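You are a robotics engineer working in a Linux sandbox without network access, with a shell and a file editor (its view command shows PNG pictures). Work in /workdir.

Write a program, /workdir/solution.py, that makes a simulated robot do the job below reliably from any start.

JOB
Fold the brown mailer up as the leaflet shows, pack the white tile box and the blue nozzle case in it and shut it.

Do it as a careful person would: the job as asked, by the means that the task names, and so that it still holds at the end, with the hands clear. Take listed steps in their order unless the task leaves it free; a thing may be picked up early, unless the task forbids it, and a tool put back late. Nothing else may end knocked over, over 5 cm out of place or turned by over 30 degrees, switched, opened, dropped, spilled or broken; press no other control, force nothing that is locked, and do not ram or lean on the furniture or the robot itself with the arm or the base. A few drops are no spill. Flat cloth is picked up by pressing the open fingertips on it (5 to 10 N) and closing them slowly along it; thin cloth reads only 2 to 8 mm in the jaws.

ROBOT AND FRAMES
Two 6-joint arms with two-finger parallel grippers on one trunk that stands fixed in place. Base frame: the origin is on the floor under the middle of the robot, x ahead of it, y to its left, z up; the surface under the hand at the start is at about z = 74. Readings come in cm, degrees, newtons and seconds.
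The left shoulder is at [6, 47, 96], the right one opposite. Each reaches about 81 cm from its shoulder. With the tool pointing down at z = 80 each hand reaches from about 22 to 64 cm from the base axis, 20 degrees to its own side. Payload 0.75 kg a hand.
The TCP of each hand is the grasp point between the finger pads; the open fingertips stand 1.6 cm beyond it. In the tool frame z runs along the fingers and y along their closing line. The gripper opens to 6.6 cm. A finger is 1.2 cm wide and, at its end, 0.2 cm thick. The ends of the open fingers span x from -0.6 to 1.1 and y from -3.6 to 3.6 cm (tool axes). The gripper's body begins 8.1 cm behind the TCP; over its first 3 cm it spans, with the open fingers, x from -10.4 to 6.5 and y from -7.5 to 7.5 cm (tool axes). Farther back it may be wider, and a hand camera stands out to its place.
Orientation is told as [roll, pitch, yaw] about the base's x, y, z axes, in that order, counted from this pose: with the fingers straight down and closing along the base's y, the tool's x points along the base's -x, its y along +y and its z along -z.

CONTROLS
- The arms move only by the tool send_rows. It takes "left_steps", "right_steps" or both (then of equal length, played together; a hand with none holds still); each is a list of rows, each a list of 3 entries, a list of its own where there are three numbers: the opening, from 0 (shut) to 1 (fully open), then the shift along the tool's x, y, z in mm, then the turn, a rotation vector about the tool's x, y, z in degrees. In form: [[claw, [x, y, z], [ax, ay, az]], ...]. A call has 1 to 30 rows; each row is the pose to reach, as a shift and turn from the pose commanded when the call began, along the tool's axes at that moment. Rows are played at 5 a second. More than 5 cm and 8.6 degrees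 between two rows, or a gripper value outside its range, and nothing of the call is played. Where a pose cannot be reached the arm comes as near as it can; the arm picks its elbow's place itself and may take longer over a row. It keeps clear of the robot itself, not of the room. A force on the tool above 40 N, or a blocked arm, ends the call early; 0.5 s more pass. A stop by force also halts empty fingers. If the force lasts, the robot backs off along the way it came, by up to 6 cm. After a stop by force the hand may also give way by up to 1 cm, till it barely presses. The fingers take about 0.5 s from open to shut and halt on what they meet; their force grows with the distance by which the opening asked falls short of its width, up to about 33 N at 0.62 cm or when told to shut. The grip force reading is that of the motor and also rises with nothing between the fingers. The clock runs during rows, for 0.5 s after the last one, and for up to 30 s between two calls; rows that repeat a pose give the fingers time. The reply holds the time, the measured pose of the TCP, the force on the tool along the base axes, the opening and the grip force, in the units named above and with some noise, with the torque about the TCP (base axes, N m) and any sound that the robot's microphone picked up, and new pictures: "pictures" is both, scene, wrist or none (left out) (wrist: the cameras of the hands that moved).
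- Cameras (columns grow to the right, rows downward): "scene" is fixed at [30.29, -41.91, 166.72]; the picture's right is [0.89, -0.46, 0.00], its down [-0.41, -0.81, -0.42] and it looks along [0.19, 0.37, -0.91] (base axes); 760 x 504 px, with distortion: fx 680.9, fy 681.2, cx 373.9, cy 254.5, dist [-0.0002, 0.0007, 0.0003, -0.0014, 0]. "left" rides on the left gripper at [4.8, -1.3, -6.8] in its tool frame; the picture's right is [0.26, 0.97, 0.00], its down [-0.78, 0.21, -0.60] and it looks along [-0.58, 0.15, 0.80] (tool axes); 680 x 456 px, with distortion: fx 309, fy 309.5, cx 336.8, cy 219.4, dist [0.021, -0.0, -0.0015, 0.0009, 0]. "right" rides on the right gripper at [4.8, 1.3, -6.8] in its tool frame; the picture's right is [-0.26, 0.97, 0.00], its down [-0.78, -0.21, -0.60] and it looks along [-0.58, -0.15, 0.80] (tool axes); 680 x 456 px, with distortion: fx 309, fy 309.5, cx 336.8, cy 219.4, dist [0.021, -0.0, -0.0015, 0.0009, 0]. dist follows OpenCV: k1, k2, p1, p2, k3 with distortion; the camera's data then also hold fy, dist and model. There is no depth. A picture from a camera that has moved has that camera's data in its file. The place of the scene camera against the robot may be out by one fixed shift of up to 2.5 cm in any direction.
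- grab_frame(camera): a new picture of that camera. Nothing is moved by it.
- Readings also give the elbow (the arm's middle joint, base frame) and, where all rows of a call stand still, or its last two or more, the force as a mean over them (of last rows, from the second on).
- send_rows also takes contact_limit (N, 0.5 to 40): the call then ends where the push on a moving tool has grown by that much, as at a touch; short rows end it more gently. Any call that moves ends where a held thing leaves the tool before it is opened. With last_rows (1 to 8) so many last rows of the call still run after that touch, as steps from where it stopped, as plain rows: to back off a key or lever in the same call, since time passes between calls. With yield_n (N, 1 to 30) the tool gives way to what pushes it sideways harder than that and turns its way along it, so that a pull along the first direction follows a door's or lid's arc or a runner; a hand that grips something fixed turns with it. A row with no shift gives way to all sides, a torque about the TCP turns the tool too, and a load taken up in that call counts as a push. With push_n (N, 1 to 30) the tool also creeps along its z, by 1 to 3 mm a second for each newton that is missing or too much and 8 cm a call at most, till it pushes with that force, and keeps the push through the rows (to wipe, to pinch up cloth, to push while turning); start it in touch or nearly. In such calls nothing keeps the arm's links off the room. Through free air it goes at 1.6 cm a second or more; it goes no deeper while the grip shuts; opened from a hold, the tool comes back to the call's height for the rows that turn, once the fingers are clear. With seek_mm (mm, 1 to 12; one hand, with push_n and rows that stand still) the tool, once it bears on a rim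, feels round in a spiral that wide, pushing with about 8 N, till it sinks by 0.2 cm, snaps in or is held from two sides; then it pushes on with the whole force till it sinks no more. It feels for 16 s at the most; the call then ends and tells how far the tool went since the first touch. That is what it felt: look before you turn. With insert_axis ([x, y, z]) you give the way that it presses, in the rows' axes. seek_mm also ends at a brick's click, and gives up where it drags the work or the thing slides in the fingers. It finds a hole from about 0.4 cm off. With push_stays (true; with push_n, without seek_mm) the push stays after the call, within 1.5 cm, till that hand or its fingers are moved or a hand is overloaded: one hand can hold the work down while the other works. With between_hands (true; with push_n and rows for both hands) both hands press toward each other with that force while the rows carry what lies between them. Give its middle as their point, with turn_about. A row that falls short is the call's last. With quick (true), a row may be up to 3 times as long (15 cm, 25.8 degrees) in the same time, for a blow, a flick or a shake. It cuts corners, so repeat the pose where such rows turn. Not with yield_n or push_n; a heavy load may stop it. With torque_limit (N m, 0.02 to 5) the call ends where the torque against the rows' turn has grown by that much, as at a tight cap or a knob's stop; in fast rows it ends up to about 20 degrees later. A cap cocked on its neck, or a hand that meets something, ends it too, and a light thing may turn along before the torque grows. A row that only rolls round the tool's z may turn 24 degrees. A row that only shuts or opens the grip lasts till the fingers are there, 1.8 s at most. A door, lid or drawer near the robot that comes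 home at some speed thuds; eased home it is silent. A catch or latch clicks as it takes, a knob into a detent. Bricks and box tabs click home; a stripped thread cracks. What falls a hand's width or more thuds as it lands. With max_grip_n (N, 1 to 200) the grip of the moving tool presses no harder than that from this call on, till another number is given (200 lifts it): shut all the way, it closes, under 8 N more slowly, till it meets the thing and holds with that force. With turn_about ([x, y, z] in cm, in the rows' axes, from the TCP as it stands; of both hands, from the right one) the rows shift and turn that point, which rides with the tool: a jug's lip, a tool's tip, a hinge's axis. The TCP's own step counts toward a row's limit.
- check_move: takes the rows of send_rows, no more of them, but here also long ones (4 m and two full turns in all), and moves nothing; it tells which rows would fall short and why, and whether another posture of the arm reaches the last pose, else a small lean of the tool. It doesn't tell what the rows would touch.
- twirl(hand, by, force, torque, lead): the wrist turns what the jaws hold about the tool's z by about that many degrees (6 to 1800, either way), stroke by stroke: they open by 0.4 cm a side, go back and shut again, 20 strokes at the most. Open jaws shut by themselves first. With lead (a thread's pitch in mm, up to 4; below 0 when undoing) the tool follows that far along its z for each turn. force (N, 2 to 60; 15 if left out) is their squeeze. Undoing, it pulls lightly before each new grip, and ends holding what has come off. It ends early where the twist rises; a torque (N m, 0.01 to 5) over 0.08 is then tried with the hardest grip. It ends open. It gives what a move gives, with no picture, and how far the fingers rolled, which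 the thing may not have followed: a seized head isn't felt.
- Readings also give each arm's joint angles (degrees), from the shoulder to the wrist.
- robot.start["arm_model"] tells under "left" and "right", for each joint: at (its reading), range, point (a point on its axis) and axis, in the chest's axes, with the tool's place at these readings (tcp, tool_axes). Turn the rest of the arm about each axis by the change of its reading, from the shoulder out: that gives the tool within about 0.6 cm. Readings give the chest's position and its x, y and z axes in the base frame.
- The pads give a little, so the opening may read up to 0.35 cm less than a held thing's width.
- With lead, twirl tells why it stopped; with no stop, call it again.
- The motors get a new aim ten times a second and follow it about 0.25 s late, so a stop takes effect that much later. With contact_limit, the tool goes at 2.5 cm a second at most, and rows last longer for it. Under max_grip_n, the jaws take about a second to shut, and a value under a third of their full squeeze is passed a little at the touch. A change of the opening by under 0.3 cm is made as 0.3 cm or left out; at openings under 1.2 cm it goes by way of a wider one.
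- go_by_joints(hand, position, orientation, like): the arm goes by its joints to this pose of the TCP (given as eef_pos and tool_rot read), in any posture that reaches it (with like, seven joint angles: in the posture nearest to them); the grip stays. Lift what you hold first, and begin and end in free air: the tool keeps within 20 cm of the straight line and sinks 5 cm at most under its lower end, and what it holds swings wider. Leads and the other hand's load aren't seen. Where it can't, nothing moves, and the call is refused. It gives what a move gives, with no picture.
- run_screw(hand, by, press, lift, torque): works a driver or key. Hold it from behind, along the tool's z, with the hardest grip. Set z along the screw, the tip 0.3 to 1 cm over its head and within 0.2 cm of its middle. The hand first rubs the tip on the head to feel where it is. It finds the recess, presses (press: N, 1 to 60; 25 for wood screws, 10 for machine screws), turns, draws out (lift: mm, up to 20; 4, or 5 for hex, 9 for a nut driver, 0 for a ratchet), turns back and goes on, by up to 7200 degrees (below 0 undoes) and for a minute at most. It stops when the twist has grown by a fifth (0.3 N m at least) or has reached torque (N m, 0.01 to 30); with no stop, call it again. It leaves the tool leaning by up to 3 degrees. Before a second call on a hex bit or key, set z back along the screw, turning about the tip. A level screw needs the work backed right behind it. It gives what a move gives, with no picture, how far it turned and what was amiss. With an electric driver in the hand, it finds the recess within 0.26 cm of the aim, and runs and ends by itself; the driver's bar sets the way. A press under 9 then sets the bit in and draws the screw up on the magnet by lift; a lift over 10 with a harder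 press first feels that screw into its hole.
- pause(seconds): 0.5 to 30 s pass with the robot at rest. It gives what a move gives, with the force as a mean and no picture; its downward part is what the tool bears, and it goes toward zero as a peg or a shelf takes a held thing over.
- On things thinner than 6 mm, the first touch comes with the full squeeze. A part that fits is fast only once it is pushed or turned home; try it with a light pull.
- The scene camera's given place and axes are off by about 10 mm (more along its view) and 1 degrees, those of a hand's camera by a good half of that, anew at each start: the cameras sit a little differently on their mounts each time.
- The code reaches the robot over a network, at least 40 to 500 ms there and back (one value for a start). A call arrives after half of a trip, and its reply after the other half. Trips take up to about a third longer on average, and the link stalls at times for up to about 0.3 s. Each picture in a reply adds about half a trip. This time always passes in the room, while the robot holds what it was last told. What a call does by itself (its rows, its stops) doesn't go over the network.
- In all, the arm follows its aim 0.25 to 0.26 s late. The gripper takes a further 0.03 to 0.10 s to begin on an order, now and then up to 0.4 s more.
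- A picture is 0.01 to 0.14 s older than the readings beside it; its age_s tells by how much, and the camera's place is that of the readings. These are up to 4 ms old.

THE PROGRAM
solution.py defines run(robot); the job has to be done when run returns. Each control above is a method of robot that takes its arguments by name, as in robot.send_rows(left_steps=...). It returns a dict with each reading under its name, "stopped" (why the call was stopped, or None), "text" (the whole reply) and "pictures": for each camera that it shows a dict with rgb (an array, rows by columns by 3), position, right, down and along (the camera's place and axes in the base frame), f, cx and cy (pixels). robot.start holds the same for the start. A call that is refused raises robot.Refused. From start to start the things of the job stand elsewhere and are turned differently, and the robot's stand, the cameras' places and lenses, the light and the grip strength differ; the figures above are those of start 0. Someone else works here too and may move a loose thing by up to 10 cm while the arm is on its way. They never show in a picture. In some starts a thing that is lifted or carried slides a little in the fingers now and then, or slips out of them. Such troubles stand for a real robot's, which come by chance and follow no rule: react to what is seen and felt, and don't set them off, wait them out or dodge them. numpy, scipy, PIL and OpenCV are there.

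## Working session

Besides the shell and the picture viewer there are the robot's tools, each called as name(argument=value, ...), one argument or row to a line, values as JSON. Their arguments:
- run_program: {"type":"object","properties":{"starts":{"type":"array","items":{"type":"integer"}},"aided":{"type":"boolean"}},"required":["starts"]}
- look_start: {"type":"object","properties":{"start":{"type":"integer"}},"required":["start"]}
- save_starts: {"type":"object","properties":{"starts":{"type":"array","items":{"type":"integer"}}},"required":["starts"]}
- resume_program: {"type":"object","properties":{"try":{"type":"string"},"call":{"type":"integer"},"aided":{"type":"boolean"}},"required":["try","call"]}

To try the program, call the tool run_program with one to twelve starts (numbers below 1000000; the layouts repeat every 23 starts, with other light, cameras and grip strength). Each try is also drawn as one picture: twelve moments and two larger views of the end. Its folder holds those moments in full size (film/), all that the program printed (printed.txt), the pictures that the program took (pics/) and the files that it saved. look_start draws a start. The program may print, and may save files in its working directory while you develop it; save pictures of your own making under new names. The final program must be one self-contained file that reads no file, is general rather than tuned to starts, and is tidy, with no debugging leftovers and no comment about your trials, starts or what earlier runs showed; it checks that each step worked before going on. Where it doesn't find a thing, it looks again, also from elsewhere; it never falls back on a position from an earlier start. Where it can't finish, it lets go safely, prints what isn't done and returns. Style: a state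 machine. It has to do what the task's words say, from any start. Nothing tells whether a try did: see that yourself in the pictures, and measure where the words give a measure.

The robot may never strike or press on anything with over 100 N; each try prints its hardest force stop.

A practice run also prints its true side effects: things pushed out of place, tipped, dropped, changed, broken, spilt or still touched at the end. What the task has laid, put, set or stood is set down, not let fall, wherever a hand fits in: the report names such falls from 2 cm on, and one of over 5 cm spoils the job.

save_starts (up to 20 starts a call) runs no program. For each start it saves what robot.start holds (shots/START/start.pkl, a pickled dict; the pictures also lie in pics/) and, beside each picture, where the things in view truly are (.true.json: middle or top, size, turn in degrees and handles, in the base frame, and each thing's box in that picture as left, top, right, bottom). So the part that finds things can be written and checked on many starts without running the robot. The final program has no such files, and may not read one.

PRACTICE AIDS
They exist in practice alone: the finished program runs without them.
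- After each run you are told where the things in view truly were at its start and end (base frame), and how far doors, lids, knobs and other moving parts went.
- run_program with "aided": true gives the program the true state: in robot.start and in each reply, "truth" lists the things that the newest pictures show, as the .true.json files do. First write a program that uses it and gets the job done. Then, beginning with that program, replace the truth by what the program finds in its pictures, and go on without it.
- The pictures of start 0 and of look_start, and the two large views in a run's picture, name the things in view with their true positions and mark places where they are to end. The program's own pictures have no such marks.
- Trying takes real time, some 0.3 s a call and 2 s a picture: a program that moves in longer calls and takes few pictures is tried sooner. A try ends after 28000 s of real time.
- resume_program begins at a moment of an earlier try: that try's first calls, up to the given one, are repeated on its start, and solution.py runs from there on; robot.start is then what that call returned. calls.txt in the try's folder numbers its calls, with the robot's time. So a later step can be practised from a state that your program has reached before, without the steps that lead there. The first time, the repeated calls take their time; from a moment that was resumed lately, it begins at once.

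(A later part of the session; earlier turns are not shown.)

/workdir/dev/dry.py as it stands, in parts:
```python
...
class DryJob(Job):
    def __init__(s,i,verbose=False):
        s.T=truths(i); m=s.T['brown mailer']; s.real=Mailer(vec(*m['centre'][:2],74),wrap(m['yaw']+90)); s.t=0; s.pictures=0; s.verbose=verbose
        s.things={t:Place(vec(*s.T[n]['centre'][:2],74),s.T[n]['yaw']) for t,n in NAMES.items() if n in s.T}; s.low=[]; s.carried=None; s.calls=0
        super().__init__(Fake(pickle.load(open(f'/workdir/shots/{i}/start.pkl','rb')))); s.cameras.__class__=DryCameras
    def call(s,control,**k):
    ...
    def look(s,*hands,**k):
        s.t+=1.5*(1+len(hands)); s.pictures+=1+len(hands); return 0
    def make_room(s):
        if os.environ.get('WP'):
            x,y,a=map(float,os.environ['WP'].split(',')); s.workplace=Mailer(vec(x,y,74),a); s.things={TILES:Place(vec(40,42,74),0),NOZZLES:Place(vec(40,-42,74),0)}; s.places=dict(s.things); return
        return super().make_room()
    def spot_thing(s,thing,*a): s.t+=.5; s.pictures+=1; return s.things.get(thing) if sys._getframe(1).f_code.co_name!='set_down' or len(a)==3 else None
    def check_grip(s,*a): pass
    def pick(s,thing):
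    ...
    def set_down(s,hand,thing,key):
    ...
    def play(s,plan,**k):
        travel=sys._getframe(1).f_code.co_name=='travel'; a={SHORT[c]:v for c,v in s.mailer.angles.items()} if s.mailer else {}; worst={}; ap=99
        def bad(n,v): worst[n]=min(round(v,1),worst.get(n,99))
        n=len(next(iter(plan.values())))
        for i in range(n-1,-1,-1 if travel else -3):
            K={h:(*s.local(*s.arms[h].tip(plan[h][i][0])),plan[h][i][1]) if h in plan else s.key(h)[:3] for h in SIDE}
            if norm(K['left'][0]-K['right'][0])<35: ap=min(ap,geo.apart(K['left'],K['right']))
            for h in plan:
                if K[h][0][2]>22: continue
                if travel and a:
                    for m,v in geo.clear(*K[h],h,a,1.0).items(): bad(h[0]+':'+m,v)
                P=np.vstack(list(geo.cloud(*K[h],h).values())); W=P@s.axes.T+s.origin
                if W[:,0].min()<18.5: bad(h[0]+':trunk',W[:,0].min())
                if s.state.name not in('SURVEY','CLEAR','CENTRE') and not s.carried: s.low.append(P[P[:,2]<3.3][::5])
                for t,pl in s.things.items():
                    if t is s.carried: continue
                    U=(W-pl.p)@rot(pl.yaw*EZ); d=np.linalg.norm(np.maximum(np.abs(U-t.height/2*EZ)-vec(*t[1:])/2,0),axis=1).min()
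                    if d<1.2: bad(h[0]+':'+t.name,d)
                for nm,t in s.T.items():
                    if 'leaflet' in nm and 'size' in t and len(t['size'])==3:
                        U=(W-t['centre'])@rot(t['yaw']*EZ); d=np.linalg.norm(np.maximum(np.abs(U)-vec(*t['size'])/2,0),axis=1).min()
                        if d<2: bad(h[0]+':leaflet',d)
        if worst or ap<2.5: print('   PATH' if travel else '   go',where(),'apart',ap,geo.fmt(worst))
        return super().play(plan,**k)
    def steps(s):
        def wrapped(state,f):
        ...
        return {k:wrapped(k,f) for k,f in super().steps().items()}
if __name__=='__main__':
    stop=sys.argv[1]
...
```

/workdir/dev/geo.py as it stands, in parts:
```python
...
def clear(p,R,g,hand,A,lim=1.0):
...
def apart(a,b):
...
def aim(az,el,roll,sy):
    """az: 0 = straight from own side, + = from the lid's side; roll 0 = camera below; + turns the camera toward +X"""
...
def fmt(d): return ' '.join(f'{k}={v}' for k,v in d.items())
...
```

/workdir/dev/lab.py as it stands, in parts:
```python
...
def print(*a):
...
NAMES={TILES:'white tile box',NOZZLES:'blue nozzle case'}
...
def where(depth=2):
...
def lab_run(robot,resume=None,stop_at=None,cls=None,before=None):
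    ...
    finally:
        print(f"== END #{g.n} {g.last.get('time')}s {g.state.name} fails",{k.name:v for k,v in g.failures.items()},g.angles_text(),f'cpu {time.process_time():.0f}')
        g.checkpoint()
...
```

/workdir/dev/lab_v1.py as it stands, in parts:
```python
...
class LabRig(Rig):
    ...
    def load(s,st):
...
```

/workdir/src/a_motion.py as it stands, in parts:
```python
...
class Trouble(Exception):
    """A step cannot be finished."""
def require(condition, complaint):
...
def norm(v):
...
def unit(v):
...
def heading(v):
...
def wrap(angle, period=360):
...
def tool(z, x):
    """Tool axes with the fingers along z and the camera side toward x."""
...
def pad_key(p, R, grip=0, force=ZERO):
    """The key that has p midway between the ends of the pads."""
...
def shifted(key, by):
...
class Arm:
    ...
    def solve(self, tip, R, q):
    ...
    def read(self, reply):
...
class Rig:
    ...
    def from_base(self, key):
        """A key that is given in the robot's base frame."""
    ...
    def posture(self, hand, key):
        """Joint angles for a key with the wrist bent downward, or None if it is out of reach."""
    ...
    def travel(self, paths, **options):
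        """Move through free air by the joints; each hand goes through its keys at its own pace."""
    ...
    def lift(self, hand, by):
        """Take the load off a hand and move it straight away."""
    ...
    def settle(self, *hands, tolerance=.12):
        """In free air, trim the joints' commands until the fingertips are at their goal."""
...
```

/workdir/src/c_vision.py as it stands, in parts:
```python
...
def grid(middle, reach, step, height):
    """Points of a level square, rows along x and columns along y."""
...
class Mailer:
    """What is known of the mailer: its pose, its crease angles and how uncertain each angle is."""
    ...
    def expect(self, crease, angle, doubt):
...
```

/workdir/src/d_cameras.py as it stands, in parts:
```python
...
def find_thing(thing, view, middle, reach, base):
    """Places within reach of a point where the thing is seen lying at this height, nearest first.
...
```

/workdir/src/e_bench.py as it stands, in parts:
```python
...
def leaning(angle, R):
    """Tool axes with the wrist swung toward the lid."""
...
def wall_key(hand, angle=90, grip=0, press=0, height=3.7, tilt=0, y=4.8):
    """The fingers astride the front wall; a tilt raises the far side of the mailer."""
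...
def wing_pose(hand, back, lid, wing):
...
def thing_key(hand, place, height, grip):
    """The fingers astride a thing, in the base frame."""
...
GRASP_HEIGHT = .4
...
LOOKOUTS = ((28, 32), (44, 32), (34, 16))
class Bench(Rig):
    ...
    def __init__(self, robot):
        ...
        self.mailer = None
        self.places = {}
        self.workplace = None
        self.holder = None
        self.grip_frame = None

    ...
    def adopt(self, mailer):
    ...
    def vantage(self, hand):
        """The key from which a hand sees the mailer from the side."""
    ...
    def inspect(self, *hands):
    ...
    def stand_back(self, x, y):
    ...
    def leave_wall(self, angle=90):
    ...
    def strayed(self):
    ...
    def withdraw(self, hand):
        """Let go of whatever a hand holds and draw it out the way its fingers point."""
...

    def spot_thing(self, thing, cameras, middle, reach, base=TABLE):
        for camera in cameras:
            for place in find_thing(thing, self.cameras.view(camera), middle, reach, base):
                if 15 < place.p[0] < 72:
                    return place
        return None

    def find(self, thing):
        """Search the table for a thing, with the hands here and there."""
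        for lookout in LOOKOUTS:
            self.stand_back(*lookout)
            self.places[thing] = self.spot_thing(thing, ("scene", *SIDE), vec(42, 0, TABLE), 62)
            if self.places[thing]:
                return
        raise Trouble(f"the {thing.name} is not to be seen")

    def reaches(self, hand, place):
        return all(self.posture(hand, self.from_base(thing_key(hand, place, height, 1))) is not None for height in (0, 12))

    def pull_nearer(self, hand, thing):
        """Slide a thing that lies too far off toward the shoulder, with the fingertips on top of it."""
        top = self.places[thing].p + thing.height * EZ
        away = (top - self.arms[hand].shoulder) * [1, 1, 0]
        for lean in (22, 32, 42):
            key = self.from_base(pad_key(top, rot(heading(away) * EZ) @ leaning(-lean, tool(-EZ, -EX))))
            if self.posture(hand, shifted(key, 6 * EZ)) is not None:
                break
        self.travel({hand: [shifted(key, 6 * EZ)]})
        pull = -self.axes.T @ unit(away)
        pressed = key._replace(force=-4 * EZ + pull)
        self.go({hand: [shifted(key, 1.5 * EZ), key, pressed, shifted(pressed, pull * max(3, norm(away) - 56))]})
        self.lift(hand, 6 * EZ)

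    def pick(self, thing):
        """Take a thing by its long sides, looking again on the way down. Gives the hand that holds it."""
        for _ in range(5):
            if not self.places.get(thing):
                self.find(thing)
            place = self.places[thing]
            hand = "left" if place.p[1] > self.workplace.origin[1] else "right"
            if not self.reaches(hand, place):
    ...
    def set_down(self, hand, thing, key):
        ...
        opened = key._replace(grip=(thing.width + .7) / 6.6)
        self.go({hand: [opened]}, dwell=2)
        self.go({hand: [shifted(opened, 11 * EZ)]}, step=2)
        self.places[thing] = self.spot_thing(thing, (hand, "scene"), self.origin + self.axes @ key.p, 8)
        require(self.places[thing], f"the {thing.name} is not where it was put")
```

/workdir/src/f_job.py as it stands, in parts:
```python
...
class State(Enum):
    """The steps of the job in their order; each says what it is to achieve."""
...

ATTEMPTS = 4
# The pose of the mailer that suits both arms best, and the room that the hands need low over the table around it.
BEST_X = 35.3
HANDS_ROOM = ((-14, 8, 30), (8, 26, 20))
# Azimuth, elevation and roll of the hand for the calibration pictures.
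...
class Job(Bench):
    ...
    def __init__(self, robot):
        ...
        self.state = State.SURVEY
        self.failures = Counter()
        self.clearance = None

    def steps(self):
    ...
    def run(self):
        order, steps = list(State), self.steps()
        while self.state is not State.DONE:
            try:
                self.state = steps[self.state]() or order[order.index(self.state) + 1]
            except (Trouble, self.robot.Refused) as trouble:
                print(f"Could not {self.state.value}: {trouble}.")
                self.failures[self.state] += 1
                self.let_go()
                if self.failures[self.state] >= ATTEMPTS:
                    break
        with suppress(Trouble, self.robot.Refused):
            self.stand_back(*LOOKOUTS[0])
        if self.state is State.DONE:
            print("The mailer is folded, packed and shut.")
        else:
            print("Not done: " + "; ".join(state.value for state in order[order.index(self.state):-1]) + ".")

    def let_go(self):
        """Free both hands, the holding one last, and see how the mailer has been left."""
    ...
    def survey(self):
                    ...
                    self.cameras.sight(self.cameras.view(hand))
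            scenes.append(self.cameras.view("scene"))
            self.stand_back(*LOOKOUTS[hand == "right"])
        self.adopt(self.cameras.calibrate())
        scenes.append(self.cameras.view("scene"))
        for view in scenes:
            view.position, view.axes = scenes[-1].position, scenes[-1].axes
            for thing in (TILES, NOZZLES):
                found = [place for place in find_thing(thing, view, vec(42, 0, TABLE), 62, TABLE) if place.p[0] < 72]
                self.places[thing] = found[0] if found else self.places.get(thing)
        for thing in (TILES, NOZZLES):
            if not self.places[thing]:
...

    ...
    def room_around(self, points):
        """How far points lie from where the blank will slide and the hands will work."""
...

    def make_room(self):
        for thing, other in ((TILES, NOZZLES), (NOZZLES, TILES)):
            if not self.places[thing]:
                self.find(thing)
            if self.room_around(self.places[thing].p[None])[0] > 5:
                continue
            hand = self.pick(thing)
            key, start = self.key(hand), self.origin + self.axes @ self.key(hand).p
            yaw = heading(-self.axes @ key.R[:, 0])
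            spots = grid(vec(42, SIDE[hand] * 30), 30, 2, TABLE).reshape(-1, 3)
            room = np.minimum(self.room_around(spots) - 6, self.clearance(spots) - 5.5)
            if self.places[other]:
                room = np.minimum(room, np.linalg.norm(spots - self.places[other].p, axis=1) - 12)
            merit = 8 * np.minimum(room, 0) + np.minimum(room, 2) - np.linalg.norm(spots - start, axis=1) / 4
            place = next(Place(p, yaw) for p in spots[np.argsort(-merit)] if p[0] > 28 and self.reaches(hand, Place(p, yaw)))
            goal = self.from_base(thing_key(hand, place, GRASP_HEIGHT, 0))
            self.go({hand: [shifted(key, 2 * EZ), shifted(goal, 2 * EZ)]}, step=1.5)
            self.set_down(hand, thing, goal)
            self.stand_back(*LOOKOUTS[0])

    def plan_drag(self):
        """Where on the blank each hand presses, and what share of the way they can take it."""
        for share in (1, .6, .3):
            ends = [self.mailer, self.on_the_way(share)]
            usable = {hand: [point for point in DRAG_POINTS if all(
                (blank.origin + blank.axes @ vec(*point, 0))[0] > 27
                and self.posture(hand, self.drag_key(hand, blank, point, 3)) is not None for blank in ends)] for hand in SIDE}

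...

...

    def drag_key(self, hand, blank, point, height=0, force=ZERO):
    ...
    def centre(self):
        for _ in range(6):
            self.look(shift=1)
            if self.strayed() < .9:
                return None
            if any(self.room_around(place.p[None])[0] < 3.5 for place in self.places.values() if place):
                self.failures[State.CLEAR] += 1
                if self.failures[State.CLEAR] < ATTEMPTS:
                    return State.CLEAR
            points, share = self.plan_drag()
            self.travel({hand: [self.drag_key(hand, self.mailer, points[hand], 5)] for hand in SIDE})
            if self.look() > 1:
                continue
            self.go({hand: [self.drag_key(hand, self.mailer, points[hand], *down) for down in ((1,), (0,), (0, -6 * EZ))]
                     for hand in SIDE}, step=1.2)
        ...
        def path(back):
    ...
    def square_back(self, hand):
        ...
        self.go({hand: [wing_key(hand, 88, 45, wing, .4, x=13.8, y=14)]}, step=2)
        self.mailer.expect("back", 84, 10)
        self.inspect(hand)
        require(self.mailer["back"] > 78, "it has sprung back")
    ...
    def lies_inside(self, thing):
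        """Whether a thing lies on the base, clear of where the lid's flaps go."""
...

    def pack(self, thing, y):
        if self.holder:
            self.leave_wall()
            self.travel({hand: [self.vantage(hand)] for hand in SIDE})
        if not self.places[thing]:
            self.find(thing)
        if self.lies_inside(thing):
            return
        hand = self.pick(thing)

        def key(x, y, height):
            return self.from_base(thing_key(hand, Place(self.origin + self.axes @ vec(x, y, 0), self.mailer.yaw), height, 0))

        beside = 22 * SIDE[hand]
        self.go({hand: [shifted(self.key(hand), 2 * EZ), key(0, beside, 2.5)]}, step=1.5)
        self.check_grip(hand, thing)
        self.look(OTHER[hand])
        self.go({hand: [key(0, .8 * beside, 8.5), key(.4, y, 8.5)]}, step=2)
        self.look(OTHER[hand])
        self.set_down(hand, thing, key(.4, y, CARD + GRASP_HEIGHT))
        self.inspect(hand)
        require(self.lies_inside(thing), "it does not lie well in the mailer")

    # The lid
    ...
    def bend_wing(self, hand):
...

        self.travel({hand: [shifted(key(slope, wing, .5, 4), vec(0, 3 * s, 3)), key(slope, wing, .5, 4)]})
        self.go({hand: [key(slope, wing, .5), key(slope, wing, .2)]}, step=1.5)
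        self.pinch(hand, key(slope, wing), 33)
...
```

```bash
cd /workdir; cat > /tmp/t4.py <<'EOF'
import sys; sys.path.insert(0,'/workdir/dev')
from dry import *
g=DryJob(11); 
for x0 in (35.3,37):
  g.adopt(Mailer(vec(x0,0,74),0))
  hand='right'; s=-1
  for back,slope,wing in((84,40,0),(90,47,0),(90,47,17),(90,55,17),(90,40,17)):
    def key(slope, wing, grip=0, gap=0):
        Q, t = wing_pose(hand, back, slope - back, wing)
        R = tool(-Q[:, 0] * cos(28) - s * Q[:, 1] * sin(28), s * Q[:, 1])
        return pad_key(Q @ vec(15.8, s * 9.9, CARD / 2) + t - gap * R[:, 2], R, grip)
    for k in (shifted(key(slope, wing, .5, 4), vec(0, 3 * s, 3)), key(slope, wing, .5, 4),key(slope,wing),key(68,120)):
        arm=g.arms[hand]; q,miss=arm.solve(g.origin+k.p,k.R,vec(45,35,95,0,50,0))
        print(x0,back,slope,wing,k.p,g.posture(hand,k),q.round(0),round(miss,2))
EOF
python3 /tmp/t4.py
```

```text
35.3 84 40 0 [ 12.01 -14.38  14.87] None [ 22.  70.  18.  51. 118. -41.] 0.47
35.3 84 40 0 [ 12.01 -11.38  11.87] None [ 25.  70.   4.  54. 118. -35.] 10.92
35.3 84 40 0 [ 9.31 -9.5   9.6 ] [ 27.23  69.92  29.38  49.39 106.87 -46.  ] [ 27.  70.  29.  49. 107. -46.] 0.0
35.3 84 40 0 [ 5.4  -6.05 11.84] [ 53.77  51.6   44.47 -10.11  93.36  81.31] [ 54.  52.  44. -10.  93.  81.] 0.0
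35.3 90 47 0 [ 10.64 -14.38  15.68] [ 23.03  54.62  44.75  43.71 105.12 -53.46] [ 23.  55.  45.  44. 105. -53.] 0.0
35.3 90 47 0 [ 10.64 -11.38  12.68] [ 25.73  60.97  38.09  44.68 103.49 -51.27] [ 26.  61.  38.  45. 103. -51.] 0.0
35.3 90 47 0 [ 8.23 -9.5  10.1 ] [ 28.46  58.53  48.    44.7   96.3  -54.68] [ 28.  59.  48.  45.  96. -55.] 0.0
35.3 90 47 0 [ 4.76 -6.05 11.88] [ 54.29  50.36  46.78 -10.02  92.4   82.  ] [ 54.  50.  47. -10.  92.  82.] 0.0
35.3 90 47 17 [  9.74 -14.2   16.51] [ 24.88  45.67  56.32  38.43  96.18 -39.8 ] [ 25.  46.  56.  38.  96. -40.] 0.0
35.3 90 47 17 [  9.74 -11.2   13.51] [ 27.65  51.02  52.01  39.16  93.66 -38.34] [ 28.  51.  52.  39.  94. -38.] 0.0
35.3 90 47 17 [ 7.74 -9.4  10.56] [ 30.26  50.93  58.08  39.86  87.46 -40.2 ] [ 30.  51.  58.  40.  87. -40.] 0.0
35.3 90 47 17 [ 4.76 -6.05 11.88] [ 54.29  50.36  46.78 -10.02  92.4   82.  ] [ 54.  50.  47. -10.  92.  82.] 0.0
35.3 90 55 17 [  8.68 -14.2   17.15] [ 26.46  37.35  67.66  35.32  86.58 -44.07] [ 26.  37.  68.  35.  87. -44.] 0.0
35.3 90 55 17 [  8.68 -11.2   14.15] [ 29.34  42.34  64.53  36.01  83.46 -42.89] [ 29.  42.  65.  36.  83. -43.] 0.0
35.3 90 55 17 [ 7.11 -9.4  10.95] [ 31.88  43.83  68.23  37.04  77.86 -44.07] [ 32.  44.  68.  37.  78. -44.] 0.0
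35.3 90 55 17 [ 4.76 -6.05 11.88] [ 54.29  50.36  46.78 -10.02  92.4   82.  ] [ 54.  50.  47. -10.  92.  82.] 0.0
35.3 90 40 17 [ 10.59 -14.2   15.84] [ 23.74  54.    44.54  42.01 104.74 -34.62] [ 24.  54.  45.  42. 105. -35.] 0.0
35.3 90 40 17 [ 10.59 -11.2   12.84] [ 26.42  60.36  37.88  42.94 103.17 -32.39] [ 26.  60.  38.  43. 103. -32.] 0.0
35.3 90 40 17 [ 8.24 -9.4  10.15] [ 29.07  58.01  47.81  42.95  95.86 -35.7 ] [ 29.  58.  48.  43.  96. -36.] 0.0
35.3 90 40 17 [ 4.76 -6.05 11.88] [ 54.29  50.36  46.78 -10.02  92.4   82.  ] [ 54.  50.  47. -10.  92.  82.] 0.0
37 84 40 0 [ 12.01 -14.38  14.87] None [ 21.  70.   4.  53. 123. -35.] 3.17
37 84 40 0 [ 12.01 -11.38  11.87] None [ 24.  70.   2.  53. 119. -36.] 5.93
37 84 40 0 [ 9.31 -9.5   9.6 ] None [ 27.  70.   2.  56. 120. -29.] 13.42
37 84 40 0 [ 5.4  -6.05 11.84] [ 52.42  55.47  37.02 -10.38  96.65  79.33] [ 52.  55.  37. -10.  97.  79.] 0.0
37 90 47 0 [ 10.64 -14.38  15.68] [ 22.39  60.98  32.31  44.83 109.92 -49.49] [ 22.  61.  32.  45. 110. -49.] 0.0
37 90 47 0 [ 10.64 -11.38  12.68] None [ 25.  70.  19.  47. 111. -45.] 0.65
37 90 47 0 [ 8.23 -9.5  10.1 ] [ 27.67  63.75  37.56  44.98 100.54 -51.5 ] [ 28.  64.  38.  45. 101. -52.] 0.0
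37 90 47 0 [ 4.76 -6.05 11.88] [ 52.92  53.89  40.02 -10.28  95.34  80.09] [ 53.  54.  40. -10.  95.  80.] 0.0
37 90 47 17 [  9.74 -14.2   16.51] [ 24.16  50.01  48.12  38.56  99.64 -37.94] [ 24.  50.  48.  39. 100. -38.] 0.0
37 90 47 17 [  9.74 -11.2   13.51] [ 26.87  55.73  42.89  39.22  97.57 -36.14] [ 27.  56.  43.  39.  98. -36.] 0.0
37 90 47 17 [ 7.74 -9.4  10.56] [ 29.4   54.79  50.5   39.58  90.84 -38.47] [ 29.  55.  51.  40.  91. -38.] 0.0
37 90 47 17 [ 4.76 -6.05 11.88] [ 52.92  53.89  40.02 -10.28  95.34  80.09] [ 53.  54.  40. -10.  95.  80.] 0.0
37 90 55 17 [  8.68 -14.2   17.15] [ 25.64  40.83  61.38  35.09  89.33 -43.09] [ 26.  41.  61.  35.  89. -43.] 0.0
37 90 55 17 [  8.68 -11.2   14.15] [ 28.47  45.85  57.96  35.68  86.43 -41.77] [ 28.  46.  58.  36.  86. -42.] 0.0
37 90 55 17 [ 7.11 -9.4  10.95] [ 30.93  46.97  62.23  36.52  80.68 -43.05] [ 31.  47.  62.  37.  81. -43.] 0.0
37 90 55 17 [ 4.76 -6.05 11.88] [ 52.92  53.89  40.02 -10.28  95.34  80.09] [ 53.  54.  40. -10.  95.  80.] 0.0
37 90 40 17 [ 10.59 -14.2   15.84] [ 23.08  60.4   32.05  43.08 109.68 -30.82] [ 23.  60.  32.  43. 110. -31.] 0.0
37 90 40 17 [ 10.59 -11.2   12.84] None [ 26.  70.  18.  45. 111. -26.] 0.26
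37 90 40 17 [ 8.24 -9.4  10.15] [ 28.27  63.24  37.37  43.19 100.2  -32.68] [ 28.  63.  37.  43. 100. -33.] 0.0
37 90 40 17 [ 4.76 -6.05 11.88] [ 52.92  53.89  40.02 -10.28  95.34  80.09] [ 53.  54.  40. -10.  95.  80.] 0.0
```

```bash
cd /workdir; cat > /tmp/t4.py <<'EOF'
import sys; sys.path.insert(0,'/workdir/dev')
from dry import *
g=DryJob(11); 
box={'F':90,'lO':90,'lP':90,'lI':90,'rO':90,'rP':90,'rI':90,'lFE':90,'rFE':90,'lBE':90,'rBE':90}
hand='right'; s=-1
for a in (28,36,44,52):
    def key(slope, wing, grip=0, gap=0):
        Q, t = wing_pose(hand, back, slope - back, wing)
        R = tool(-Q[:, 0] * cos(a) - s * Q[:, 1] * sin(a), s * Q[:, 1])
        return pad_key(Q @ vec(15.8, s * 9.9, CARD / 2) + t - gap * R[:, 2], R, grip)
    for back,slope,wing in((90,47,0),(90,40,0),(88,35,0)):
        o=[]
        for x0,y0,yaw in((35.3,0,0),(36.8,0,0),(36.3,1,5),(36.3,1,-5)):
            g.adopt(Mailer(vec(x0,y0,74),yaw))
            q=g.posture(hand,key(slope, wing, .5, 4)); o.append(None if q is None else int(q[2]))
        print(a,back,slope,o)
    back=90; g.adopt(Mailer(vec(35.3,0,74),0))
    for slope,wing in((68,90),(68,120)):
        k=key(slope,wing); print('   ',wing,g.posture(hand,k),geo.fmt(geo.clear(*k[:3],hand,{**box,'B':90,'L':slope-90,'rW':wing,'lW':17},1.5)),'apart',geo.apart(wall_key('left')[:3],k[:3]))
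EOF
python3 /tmp/t4.py
```

```text
28 90 47 [38, None, None, 47]
28 90 40 [None, None, None, 32]
28 88 35 [None, None, None, None]
    90 [51.62 35.62 72.79 -5.03 67.97 53.31] tip+/rW=-0.1 tip-/rW=-0.1 f+/rW=-0.1 f-/rW=-0.1 apart 6.2
    120 [ 54.29  50.36  46.78 -10.02  92.4   82.  ] tip+/rW=-0.1 tip-/rW=-0.1 f+/L=1.4 f+/T=1.2 f+/rW=-0.1 f-/rW=-0.1 rail/T=0.6 apart 3.3
36 90 47 [53, 46, None, 60]
36 90 40 [42, 30, None, 51]
36 88 35 [None, None, None, 43]
    90 [ 54.34  32.46  79.33 -12.99  60.61  59.94] tip+/rW=-0.1 tip-/rW=-0.1 f+/rW=-0.1 f-/rW=-0.1 apart 5.3
    120 [ 57.26  49.31  49.9  -17.48  90.19  85.18] tip+/rW=-0.1 tip-/rW=-0.1 f+/rW=-0.1 f-/rW=-0.1 rail/T=1.0 apart 2.1
44 90 47 [65, 59, 44, 71]
44 90 40 [57, 50, None, 64]
44 88 35 [50, 40, None, 58]
    90 [ 57.18  30.2   85.09 -22.67  54.59  68.74] tip+/rW=-0.1 tip-/rW=-0.1 f+/rW=-0.1 f-/rW=-0.1 apart 4.5
    120 [ 60.14  48.85  52.71 -24.99  88.62  88.76] tip+/rW=-0.1 tip-/rW=-0.1 f+/rW=-0.1 f-/rW=-0.1 apart 1.1
52 90 47 [75, 70, 58, 81]
52 90 40 [68, 63, 48, 75]
52 88 35 [63, 56, 39, 70]
    90 [ 60.04  28.87  90.12 -34.18  50.36  79.75] tip+/rW=-0.1 tip-/rW=-0.1 f+/rW=-0.1 f-/rW=-0.1 apart 3.7
    120 [ 62.88  48.95  55.19 -32.5   87.74  92.61] tip+/rW=-0.1 tip-/rW=-0.1 f+/rW=-0.1 f-/rW=-0.1 apart 0.6
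```

```bash
cd /workdir; python3 - <<'EOF'
p='src/f_job.py'; s=open(p).read()
s=s.replace('''            R = tool(-Q[:, 0] * cos(28) - s * Q[:, 1] * sin(28), s * Q[:, 1])
''','''            slant = np.interp(wing, (30, 115), (42, 30))
            R = tool(-Q[:, 0] * cos(slant) - s * Q[:, 1] * sin(slant), s * Q[:, 1])
''')
s=s.replace('''        self.mailer.expect("back", 84, 10)
        self.inspect(hand)''','''        self.mailer.expect("back", 87, 10)
        self.inspect(hand)''')
open(p,'w').write(s)
p='dev/dry.py'; s=open(p).read()
s=s.replace("        if worst or ap<2.5: print('   PATH' if travel else '   go',where(),'apart',ap,geo.fmt(worst))\n","""        if worst or ap<1.8:
            line=('   PATH ' if travel else '   go ')+where()+f' apart {ap} '+geo.fmt(worst)
            if line not in s.said: print(line); s.said.add(line)
""").replace("s.calls=0\n","s.calls=0; s.said=set()\n").replace("<18.5","<17.6")
s=s.replace("if __name__=='__main__':","if __name__=='__main__':")
open(p,'w').write(s)
EOF
(WP=35.3,0,0 python3 dev/dry.py NONE 11 > /tmp/o1; cp /tmp/low.pkl /tmp/low0.pkl) & WP=36.8,0,0 python3 dev/dry.py NONE 11 > /tmp/o2; wait; cat /tmp/o1; grep -v == /tmp/o2
```

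```text
--- layout 11 blank [32.   5.1] -4 [array([40.5, 28.8]), array([ 42.2, -24. ])]
== SURVEY 0s calls 0 pics 0
== CLEAR 54s calls 16 pics 17
== CENTRE 54s calls 16 pics 17
== CALIBRATE 69s calls 20 pics 20
== FRONT 101s calls 28 pics 37
   go pry:278<raise_front:249 apart 3.6 r:trunk=17.6
== BACK 141s calls 41 pics 40
== RIGHT_EARS 194s calls 64 pics 44
== LEFT_EARS 229s calls 77 pics 47
== LEFT_SIDE 269s calls 92 pics 50
   go rock:453<latch:459 apart 1.3 
== SQUARE 342s calls 133 pics 52
   PATH inspect:122<square_back:493 apart 11.5 l:tip+/lW=0.7
== RIGHT_SIDE 370s calls 147 pics 54
== PACK_TILES 459s calls 194 pics 57
== PACK_NOZZLES 505s calls 210 pics 68
   go set_down:277<pack:526 apart 10.5 r:tile box=0.2
== RIGHT_WING 543s calls 223 pics 79
== LEFT_WING 597s calls 242 pics 86
== TUCK 657s calls 263 pics 93
== SHUT 706s calls 278 pics 98
TROUBLE it has sprung open at ['<lambda>:66', 'shut:644', 'require:25']
   end SHUT t=754 workplace [35.3  0. ] 0
--- layout 11 blank [32.   5.1] -4 [array([40.5, 28.8]), array([ 42.2, -24. ])]
   go rock:453<latch:459 apart 1.3 
   PATH inspect:122<square_back:493 apart 11.5 l:tip+/lW=0.6
   go set_down:277<pack:526 apart 10.5 r:tile box=0.2
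TROUBLE it has sprung open at ['<lambda>:66', 'shut:644', 'require:25']
   end SHUT t=754 workplace [36.8  0. ] 0
```

```bash
cd /workdir; for a in "35.3,3,6 35.3,-3,-6" "36.3,3,-6 36.3,-3,6" "34,0,0 35.3,0,10"; do set -- $a; (WP=$1 python3 dev/dry.py NONE 11 > /tmp/o1) & WP=$2 python3 dev/dry.py NONE 11 > /tmp/o2; wait; for f in /tmp/o1 /tmp/o2; do grep -v "==\|rock\|set_down\|layout\|square_back:493" $f; done; done; python3 -c "
import pickle,numpy as np
P=pickle.load(open('/tmp/low0.pkl','rb'))
for z in (2.0,2.6,3.3):
    Q=P[P[:,2]<z]; print(z,[(x,int(np.abs(Q[(Q[:,0]>=x)&(Q[:,0]<x+3),1]).max(initial=0))) for x in range(-18,30,3)])
"
```

```text
   PATH take_wall:164<fold_ears:374 apart 15.8 l:trunk=17.1
TROUBLE a pose is out of the right arm's reach at ['<lambda>:63', 'fold_wing:536', 'bend_wing:554', 'travel:255', 'require:25']
   end RIGHT_WING t=559 workplace [35.3  3. ] 6
   PATH raise_front:240 apart 5.9 r:trunk=17.0
   go pry:278<raise_front:249 apart 3.6 r:trunk=16.8
   go pry:279<raise_front:249 apart 3.6 r:trunk=16.8
   go pry:285<raise_front:249 apart 4.3 r:trunk=16.9
   go pry:278<raise_front:253 apart 3.3 r:trunk=17.0
   go pry:279<raise_front:253 apart 3.1 r:trunk=17.1
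TROUBLE it has sprung open at ['<lambda>:66', 'shut:644', 'require:25']
   end SHUT t=756 workplace [35.3 -3. ] -6
TROUBLE it has sprung open at ['<lambda>:66', 'shut:644', 'require:25']
   end SHUT t=754 workplace [36.3  3. ] -6
TROUBLE it has sprung open at ['<lambda>:66', 'shut:644', 'require:25']
   end SHUT t=756 workplace [36.3 -3. ] 6
   PATH raise_front:240 apart 5.8 r:trunk=16.8
   go pry:278<raise_front:249 apart 3.6 r:trunk=16.3
   go pry:279<raise_front:249 apart 3.6 r:trunk=16.3
   go pry:285<raise_front:249 apart 4.3 r:trunk=16.5
   go pry:278<raise_front:253 apart 3.3 r:trunk=16.5
   go pry:279<raise_front:253 apart 3.1 r:trunk=16.6
   PATH take_wall:164<fold_ears:374 apart 15.6 l:trunk=16.7
TROUBLE it has sprung open at ['<lambda>:66', 'shut:644', 'require:25']
   end SHUT t=755 workplace [34.  0.] 0
   PATH take_wall:164<fold_ears:374 apart 15.8 l:trunk=16.4
   go take_wall:167<fold_ears:374 apart 16.0 l:trunk=17.5
TROUBLE a pose is out of the right arm's reach at ['<lambda>:63', 'fold_wing:536', 'bend_wing:554', 'travel:255', 'require:25']
   end RIGHT_WING t=560 workplace [35.3  0. ] 10
2.0 [(-18, 0), (-15, 7), (-12, 7), (-9, 0), (-6, 6), (-3, 26), (0, 26), (3, 0), (6, 11), (9, 20), (12, 19), (15, 20), (18, 0), (21, 0), (24, 0), (27, 0)]
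2.6 [(-18, 0), (-15, 8), (-12, 7), (-9, 0), (-6, 6), (-3, 27), (0, 27), (3, 3), (6, 12), (9, 21), (12, 21), (15, 21), (18, 0), (21, 0), (24, 0), (27, 0)]
3.3 [(-18, 0), (-15, 8), (-12, 8), (-9, 0), (-6, 7), (-3, 35), (0, 35), (3, 36), (6, 35), (9, 23), (12, 25), (15, 25), (18, 25), (21, 0), (24, 0), (27, 0)]
```

```bash
cd /workdir; python3 - <<'EOF'
p='src/f_job.py'; s=open(p).read()
def rep(a,b,cnt=1):
    global s
    assert s.count(a)>=1,a
    s=s.replace(a,b)
rep('ATTEMPTS = 4\n','ATTEMPTS = 5\n')
rep('HANDS_ROOM = ((-14, 8, 30), (8, 26, 20))','HANDS_ROOM = ((-4, 9, 35), (9, 21, 25))')
rep('''        self.failures = Counter()
        self.clearance = None
''','''        self.attempts = Counter()
        self.clearance = None
        self.parked = {}
''')
rep('''        while self.state is not State.DONE:
            try:
''','''        while self.state is not State.DONE and self.attempts[self.state] < ATTEMPTS:
            self.attempts[self.state] += 1
            try:
''')
rep('''                self.failures[self.state] += 1
                self.let_go()
                if self.failures[self.state] >= ATTEMPTS:
                    break
''','''                self.let_go()
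''')
rep('''            with suppress(Trouble, self.robot.Refused):
                self.withdraw(hand)
        self.holder = None
        if self.workplace:
''','''            with suppress(Trouble, self.robot.Refused):
                self.put_back(hand)
            with suppress(Trouble, self.robot.Refused):
                self.withdraw(hand)
        self.holder = None
        if self.workplace:
''')
rep('''        scenes.append(self.cameras.view("scene"))
        for view in scenes:
            view.position, view.axes = scenes[-1].position, scenes[-1].axes
            for thing in (TILES, NOZZLES):
                found = [place for place in find_thing(thing, view, vec(42, 0, TABLE), 62, TABLE) if place.p[0] < 72]
                self.places[thing] = found[0] if found else self.places.get(thing)
        for thing in (TILES, NOZZLES):
            if not self.places[thing]:
                self.find(thing)
''','''        scenes.append(self.cameras.view("scene"))
        for view in scenes:
            view.position, view.axes = scenes[-1].position, scenes[-1].axes
        self.find(TILES, NOZZLES)
''')
a=s.index('    def make_room'); b=s.index('    def plan_drag')
s=s[:a]+'''    def make_room(self):
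        for _ in range(4):
            in_the_way = [thing for thing, place in self.places.items() if place and self.room_around(place.p[None])[0] < 4.5
                          and not (thing in self.parked and norm(place.p - self.parked[thing]) < 3)]
            if not in_the_way:
                return
            self.park(in_the_way[0])
            self.find(TILES, NOZZLES)
        raise Trouble("a thing keeps getting in the way")

    def park(self, thing):
        """Move a thing to the nearest spot where it is out of the way."""
        hand = self.pick(thing)
        key, start = self.key(hand), self.loads[hand][1]
        spots = grid(vec(44, SIDE[hand] * 30), 30, 2, TABLE).reshape(-1, 3)
        room = np.min([self.room_around(spots) - 5.5, self.clearance(spots) - 5.5]
                      + [np.linalg.norm(spots - place.p, axis=1) - 12 for place in self.places.values() if place], 0)
        merit = 8 * np.minimum(room, 0) + np.minimum(room, 2) - np.linalg.norm(spots - start.p, axis=1) / 4
        places = (Place(p, -25 * SIDE[hand]) for p in spots[np.argsort(-merit)] if p[0] > 28)
        place = next(place for place in places if self.reaches(hand, place))
        goal = self.from_base(thing_key(hand, place, GRASP_HEIGHT, 0))
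        self.go({hand: [shifted(key, 2.6 * EZ), shifted(goal, 2.6 * EZ)]}, step=1.5)
        self.set_down(hand, thing, goal)
        self.parked[thing] = place.p

'''+s[b:]
rep('''        for _ in range(6):
            self.look(shift=1)
            if self.strayed() < .9:
                return None
            if any(self.room_around(place.p[None])[0] < 3.5 for place in self.places.values() if place):
                self.failures[State.CLEAR] += 1
                if self.failures[State.CLEAR] < ATTEMPTS:
                    return State.CLEAR
            points, share = self.plan_drag()
            self.travel({hand: [self.drag_key(hand, self.mailer, points[hand], 5)] for hand in SIDE})
            if self.look() > 1:
                continue
''','''        for tolerance in (.8, .8, 1, 1.3, 1.6, 2, 2):
            if self.look(shift=1) > 3:
                return State.CLEAR
            if self.strayed() < tolerance:
                return None
            points, share = self.plan_drag()
            self.travel({hand: [self.drag_key(hand, self.mailer, points[hand], 5)] for hand in SIDE})
            if self.look() > 1.5:
                return State.CLEAR
''')
rep('''        def key(slope, wing, grip=0, gap=0):
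            Q, t = wing_pose(hand, back, slope - back, wing)
            slant = np.interp(wing, (30, 115), (42, 30))
''','''        def key(slope, wing, grip=0, gap=0):
            Q, t = wing_pose(hand, back, slope - back, wing)
            slant = np.interp(wing, (30, 115), (first_slant, 30))
''')
rep('''        self.travel({hand: [shifted(key(slope, wing, .5, 4), vec(0, 3 * s, 3)), key(slope, wing, .5, 4)]})
''','''        for first_slant in (34, 42, 50, 58):
            if self.posture(hand, shifted(key(slope, wing, .5, 4), .7 * EX)) is not None:
                break
        self.travel({hand: [shifted(key(slope, wing, .5, 4), vec(0, 3 * s, 3)), key(slope, wing, .5, 4)]})
''')
a=s.index('    def pack(self'); b=s.index('        hand = self.pick(thing)\n\n        def key(x')
s=s[:a]+'''    def pack(self, thing, y):
        if self.holder:
            self.leave_wall()
            self.travel({hand: [self.vantage(hand)] for hand in SIDE})
        if not self.places[thing]:
            self.find(thing)
        lies = self.axes.T @ (self.places[thing].p - self.origin)
        if abs(lies[0]) > 4.6 or abs(lies[1]) > 8:
            hand = self.carry_in(thing, y)
        else:
            hand = "left" if y > 0 else "right"
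            if not self.lies_inside(thing):
                self.slide(hand, thing, self.axes @ (vec(.4, y, lies[2]) - lies), aim(hand, 0, 80, 180), CARD)
        self.inspect(hand)
        self.places[thing] = self.spot_thing(thing, (hand, "scene"), self.origin, 9, TABLE + CARD) or self.places[thing]
        require(self.lies_inside(thing), "it does not lie well in the mailer")

    def carry_in(self, thing, y):
        """Bring a thing low over the table to the mailer's side, and over the wall. Gives the hand that did it."""
'''+s[b:]
rep('''        self.set_down(hand, thing, key(.4, y, CARD + GRASP_HEIGHT))
        self.inspect(hand)
        require(self.lies_inside(thing), "it does not lie well in the mailer")
''','''        self.set_down(hand, thing, key(.4, y, CARD + GRASP_HEIGHT))
        return hand
''')
open(p,'w').write(s)

p='src/e_bench.py'; s=open(p).read()
rep('''        self.places = {}
''','''        self.places = {}
        self.loads = {}
''')
a=s.index('    def spot_thing'); b=s.index('    def check_grip')
s=s[:a]+'''    def spot_thing(self, thing, cameras, middle, reach, base=TABLE):
        for camera in cameras:
            for place in find_thing(thing, self.cameras.view(camera), middle, reach, base):
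                return place
        return None

    def find(self, *things):
        """Search the table for things, with the hands here and there."""
        self.places.update(dict.fromkeys(things))
        for lookout in LOOKOUTS:
            self.stand_back(*lookout)
            for view in map(self.cameras.view, ("scene", *SIDE)):
                for thing in things:
                    seen = [place for place in find_thing(thing, view, vec(42, 0, TABLE), 62, TABLE) if 15 < place.p[0] < 72]
                    self.places[thing] = self.places[thing] or next(iter(seen), None)
                if all(map(self.places.get, things)):
                    return
        raise Trouble(" and ".join(f"the {thing.name}" for thing in things if not self.places[thing]) + " cannot be seen")

    def reaches(self, hand, place):
        return all(self.posture(hand, self.from_base(thing_key(hand, place, height, 1))) is not None for height in (0, 12))

    def slide(self, hand, thing, by, R, floor=0):
        """Slide a thing with the fingertips on top of it; the shift and the tool's axes are in the base frame."""
        key = self.from_base(pad_key(vec(*self.places[thing].p[:2], TABLE + floor + thing.height), R))
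        way = self.axes.T @ by
        pressed = key._replace(force=-4 * EZ + unit(way))
        self.places[thing] = None
        self.travel({hand: [shifted(key, 8 * EZ)]})
        self.go({hand: [shifted(key, 1.5 * EZ), key, pressed, shifted(pressed, way)]})
        self.lift(hand, 8 * EZ)

    def pull_nearer(self, hand, thing):
        """Slide a thing that lies too far off toward the shoulder."""
        p = self.places[thing].p
        away = (p - self.arms[hand].shoulder) * [1, 1, 0]
        for lean in (22, 32, 42):
            R = rot(heading(away) * EZ) @ leaning(-lean, tool(-EZ, -EX))
            if self.posture(hand, self.from_base(Key(p + 10 * EZ, R, 0))) is not None:
                break
        self.slide(hand, thing, -unit(away) * max(3, norm(away) - 56), R)

    def pick(self, thing):
        """Take a thing by its long sides, looking again on the way down. Gives the hand that holds it."""
        for _ in range(5):
            if not self.places[thing]:
                self.find(thing)
            place = self.places[thing]
            hand = "left" if place.p[1] > self.workplace.origin[1] else "right"
            if not self.reaches(hand, place):
                self.pull_nearer(hand, thing)
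                continue
            self.travel({hand: [self.from_base(thing_key(hand, place, 12, 1))]})
            for height, drift in ((6, 3), (3.5, 1), (GRASP_HEIGHT, 1)):
                seen = self.places[thing] = self.spot_thing(thing, (hand, "scene"), place.p, 14)
                if not seen or norm(seen.p - place.p) > drift or not self.reaches(hand, seen):
                    self.lift(hand, max(0, 12 - self.key(hand).p[2]) * EZ)
                    break
                place = seen
                key = self.from_base(thing_key(hand, place, height, 1))
                self.go({hand: [shifted(key, 2.5 * EZ), key]}, step=1.2 if height < 1 else 2)
                if height == 3.5:
                    self.settle(hand)
            else:
                self.places[thing], self.loads[hand] = None, (thing, place)
                require(self.at(hand)[2] < 1.2, f"a finger came down on the {thing.name}")
                self.go({hand: [key._replace(grip=0)]}, dwell=2, max_grip_n=12)
                self.check_grip(hand, thing)
                return hand
        raise Trouble(f"the {thing.name} could not be picked up")

    def put_back(self, hand):
        """If a hand still carries a thing, lower it where it was taken up."""
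        if hand in self.loads:
            thing, place = self.loads.pop(hand)
            self.check_grip(hand, thing)
            key, goal = self.key(hand), self.from_base(thing_key(hand, place, GRASP_HEIGHT, 0))
            height = 8.5 if abs(key.p[1]) < 20 else key.p[2]
            self.go({hand: [k._replace(p=vec(*k.p[:2], height)) for k in (key, goal)] + [goal]}, step=1.2, dwell=1)

'''+s[b:]
rep('''        self.go({hand: [opened]}, dwell=2)
''','''        self.go({hand: [opened]}, dwell=2)
        del self.loads[hand]
''')
rep('''        self.places[thing] = self.spot_thing(thing, (hand, "scene"), self.origin + self.axes @ key.p, 8)
''','''        self.places[thing] = self.spot_thing(thing, (hand, "scene"), self.origin + self.axes @ key.p, 8, TABLE + key.p[2] - GRASP_HEIGHT)
''')
open(p,'w').write(s)

p='dev/lab.py'; s=open(p).read()
rep('''fails",{k.name:v for k,v in g.failures.items()}''','''tries",{k.name:v for k,v in g.attempts.items() if v>1}''')
rep('''    def steps(s):''','''    def find(s,*things):
        n0=s.pictures
        try: return super().find(*things)
        finally:
            for thing in things:
                p=s.places[thing]; t=s.T.get(NAMES[thing])
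                print(f"FIND #{s.n} p{n0}-{s.pictures-1} {thing.name}",'NONE' if not p else f"{p.p} {p.yaw:.0f}"+(f" err{(p.p[:2]-t['centre'][:2]).round(2)} {wrap(p.yaw-t['yaw'],180):.0f}" if t else ''))
    def choose_workplace(s):
        w=super().choose_workplace(); print('   workplace',w.origin); return w
    def steps(s):''')
open(p,'w').write(s)
p='dev/dry.py'; s=open(p).read()
rep("return s.things.get(thing) if sys._getframe(1).f_code.co_name!='set_down' or len(a)==3 else None","return s.things.get(thing) if sys._getframe(1).f_code.co_name!='set_down' or len(a[0])==2 else None\n    def find(s,*things):\n        s.stand_back(*LOOKOUTS[0]); s.places.update({t:s.things[t] for t in things})")
open(p,'w').write(s)
EOF
(python3 dev/dry.py CALIBRATE $(seq 0 11) > /tmp/o1 2>&1) & python3 dev/dry.py CALIBRATE $(seq 12 22) > /tmp/o2 2>&1; wait; cat /tmp/o1 /tmp/o2 | cut -c1-170
```

```text
--- layout 0 blank [ 39.3 -17.6] -7 [array([43.8, 12. ]), array([ 60.2, -37. ])]
   park tile box [43.8 12. ] -> [64. 26.] left
   end CALIBRATE t=93 workplace [35.3  0. ] 0
--- layout 1 blank [26.6 -0.1] -16 [array([27.5, 28.8]), array([ 49. , -28.3])]
   park tile box [27.5 28.8] -> [46. 46.] left
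   park nozzle case [ 49.  -28.3] -> [ 60. -16.] right
   end CALIBRATE t=121 workplace [35.3 -1. ] 0
--- layout 2 blank [ 35.6 -19.1] 11 [array([44.7, 13.2]), array([ 57.6, -42.1])]
   park tile box [44.7 13.2] -> [52. 30.] left
   end CALIBRATE t=92 workplace [35.3 -3. ] 0
--- layout 3 blank [27.4 -4.7] -11 [array([35.5, 32.3]), array([ 32.9, -29.4])]
   park tile box [35.5 32.3] -> [36. 44.] left
   park nozzle case [ 32.9 -29.4] -> [ 32. -42.] right
   end CALIBRATE t=119 workplace [35.3  1. ] 0
--- layout 4 blank [ 38.1 -17. ] -8 [array([50.1, 10.6]), array([ 51.2, -37.5])]
   park tile box [50.1 10.6] -> [64. 26.] left
   end CALIBRATE t=94 workplace [35.3  0. ] 0
--- layout 5 blank [30.4 24. ] -3 [array([49.8, 41.1]), array([ 42.5, -11.7])]
   park nozzle case [ 42.5 -11.7] -> [ 64. -26.] right
   end CALIBRATE t=101 workplace [35.3 -2. ] 0
--- layout 6 blank [34.1 -6. ] -16 [array([38.6, 28.7]), array([ 29.2, -31.3])]
   park tile box [38.6 28.7] -> [32. 42.] left
   park nozzle case [ 29.2 -31.3] -> [ 48. -50.] right
   end CALIBRATE t=120 workplace [35.3  0. ] 0
--- layout 7 blank [28.7 -6.9] -6 [array([40.7, 14.3]), array([ 46.4, -35.4])]
   park tile box [40.7 14.3] -> [58. 14.] left
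   park nozzle case [ 46.4 -35.4] -> [ 40. -42.] right
   end CALIBRATE t=119 workplace [35.3  0. ] 0
--- layout 8 blank [28.1 -3.3] 17 [array([47.5, 22.8]), array([ 39.6, -25.8])]
   park tile box [47.5 22.8] -> [58. 42.] left
   park nozzle case [ 39.6 -25.8] -> [ 30. -42.] right
   end CALIBRATE t=119 workplace [35.3  0. ] 0
--- layout 9 blank [ 41.  -14.8] -16 [array([44.5, 15.1]), array([ 48.6, -41.2])]
   park tile box [44.5 15.1] -> [62. 20.] left
   end CALIBRATE t=94 workplace [35.3  0. ] 0
--- layout 10 blank [31.  -5.9] -17 [array([26.8, 22.7]), array([ 32.5, -38.1])]
   park tile box [26.8 22.7] -> [30. 42.] left
   park nozzle case [ 32.5 -38.1] -> [ 32. -44.] right
   end CALIBRATE t=116 workplace [35.3 -1. ] 0
--- layout 11 blank [32.   5.1] -4 [array([40.5, 28.8]), array([ 42.2, -24. ])]
   park tile box [40.5 28.8] -> [36. 46.] left
   park nozzle case [ 42.2 -24. ] -> [ 30. -26.] right
   end CALIBRATE t=115 workplace [35.3  3. ] 0
--- layout 12 blank [ 36.8 -14.6] 18 [array([47.7, 12.8]), array([ 32.8, -51.2])]
   park tile box [47.7 12.8] -> [52. 32.] left
   end CALIBRATE t=96 workplace [35.3  0. ] 0
--- layout 13 blank [35.6 -4.4] -25 [array([42.1, 24.3]), array([ 51.2, -26.1])]
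   park tile box [42.1 24.3] -> [52. 32.] left
   park nozzle case [ 51.2 -26.1] -> [ 56. -38.] right
   end CALIBRATE t=118 workplace [35.3 -2. ] 0
--- layout 14 blank [29.6  4.8] 25 [array([32.7, 32.1]), array([ 43.1, -23.8])]
   park tile box [32.7 32.1] -> [30. 44.] left
   park nozzle case [ 43.1 -23.8] -> [ 30. -14.] right
   end CALIBRATE t=118 workplace [35.3  2. ] 0
--- layout 15 blank [30.4 -5.7] -60 [array([59.2,  9.2]), array([ 31.2, -30. ])]
   pulled tile box [59.2  9.2 74. ] -> [51.99 14.32 74.  ]
   park tile box [51.99 14.32] -> [64. 26.] left
   park nozzle case [ 31.2 -30. ] -> [ 30. -48.] right
   end CALIBRATE t=140 workplace [35.3 -3. ] 0
--- layout 16 blank [ 38.3 -14. ] 32 [array([42.7,  9.1]), array([ 57.6, -40.7])]
   park tile box [42.7  9.1] -> [52. 32.] left
   end CALIBRATE t=96 workplace [35.3  0. ] 0
--- layout 17 blank [35.8  5.3] 11 [array([29.4, 34.4]), array([ 42.4, -28.5])]
   park tile box [29.4 34.4] -> [30. 46.] left
   park nozzle case [ 42.4 -28.5] -> [ 52. -32.] right
   end CALIBRATE t=114 workplace [35.3  2. ] 0
--- layout 18 blank [ 36.2 -18.1] 31 [array([44.5,  7.9]), array([ 50. , -40.5])]
   park tile box [44.5  7.9] -> [64. 26.] left
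   end CALIBRATE t=96 workplace [35.3  0. ] 0
--- layout 19 blank [ 32.6 -13.8] 11 [array([37.3, 13.6]), array([ 41.7, -43.9])]
   park tile box [37.3 13.6] -> [52. 34.] left
   end CALIBRATE t=96 workplace [35.3  0. ] 0
--- layout 20 blank [25.  -0.1] 31 [array([46. , 22.1]), array([ 36.6, -27.8])]
   park tile box [46.  22.1] -> [64. 26.] left
   park nozzle case [ 36.6 -27.8] -> [ 30. -28.] right
   end CALIBRATE t=120 workplace [35.3  0. ] 0
--- layout 21 blank [ 38.8 -25.5] 15 [array([54.4, 12.9]), array([ 50.3, -38.6])]
   park tile box [54.4 12.9] -> [64. 26.] left
   park nozzle case [ 50.3 -38.6] -> [ 56. -42.] right
   end CALIBRATE t=122 workplace [35.3  0. ] 0
--- layout 22 blank [ 39.4 -22.4] 0 [array([45.7,  8.4]), array([ 51.8, -39.1])]
   park tile box [45.7  8.4] -> [64. 26.] left
TROUBLE a pose is out of the left arm's reach at ['centre:209', 'go:277', 'joints:235', 'require:25']
   end CENTRE t=83 workplace [35.3  0. ] 0
```

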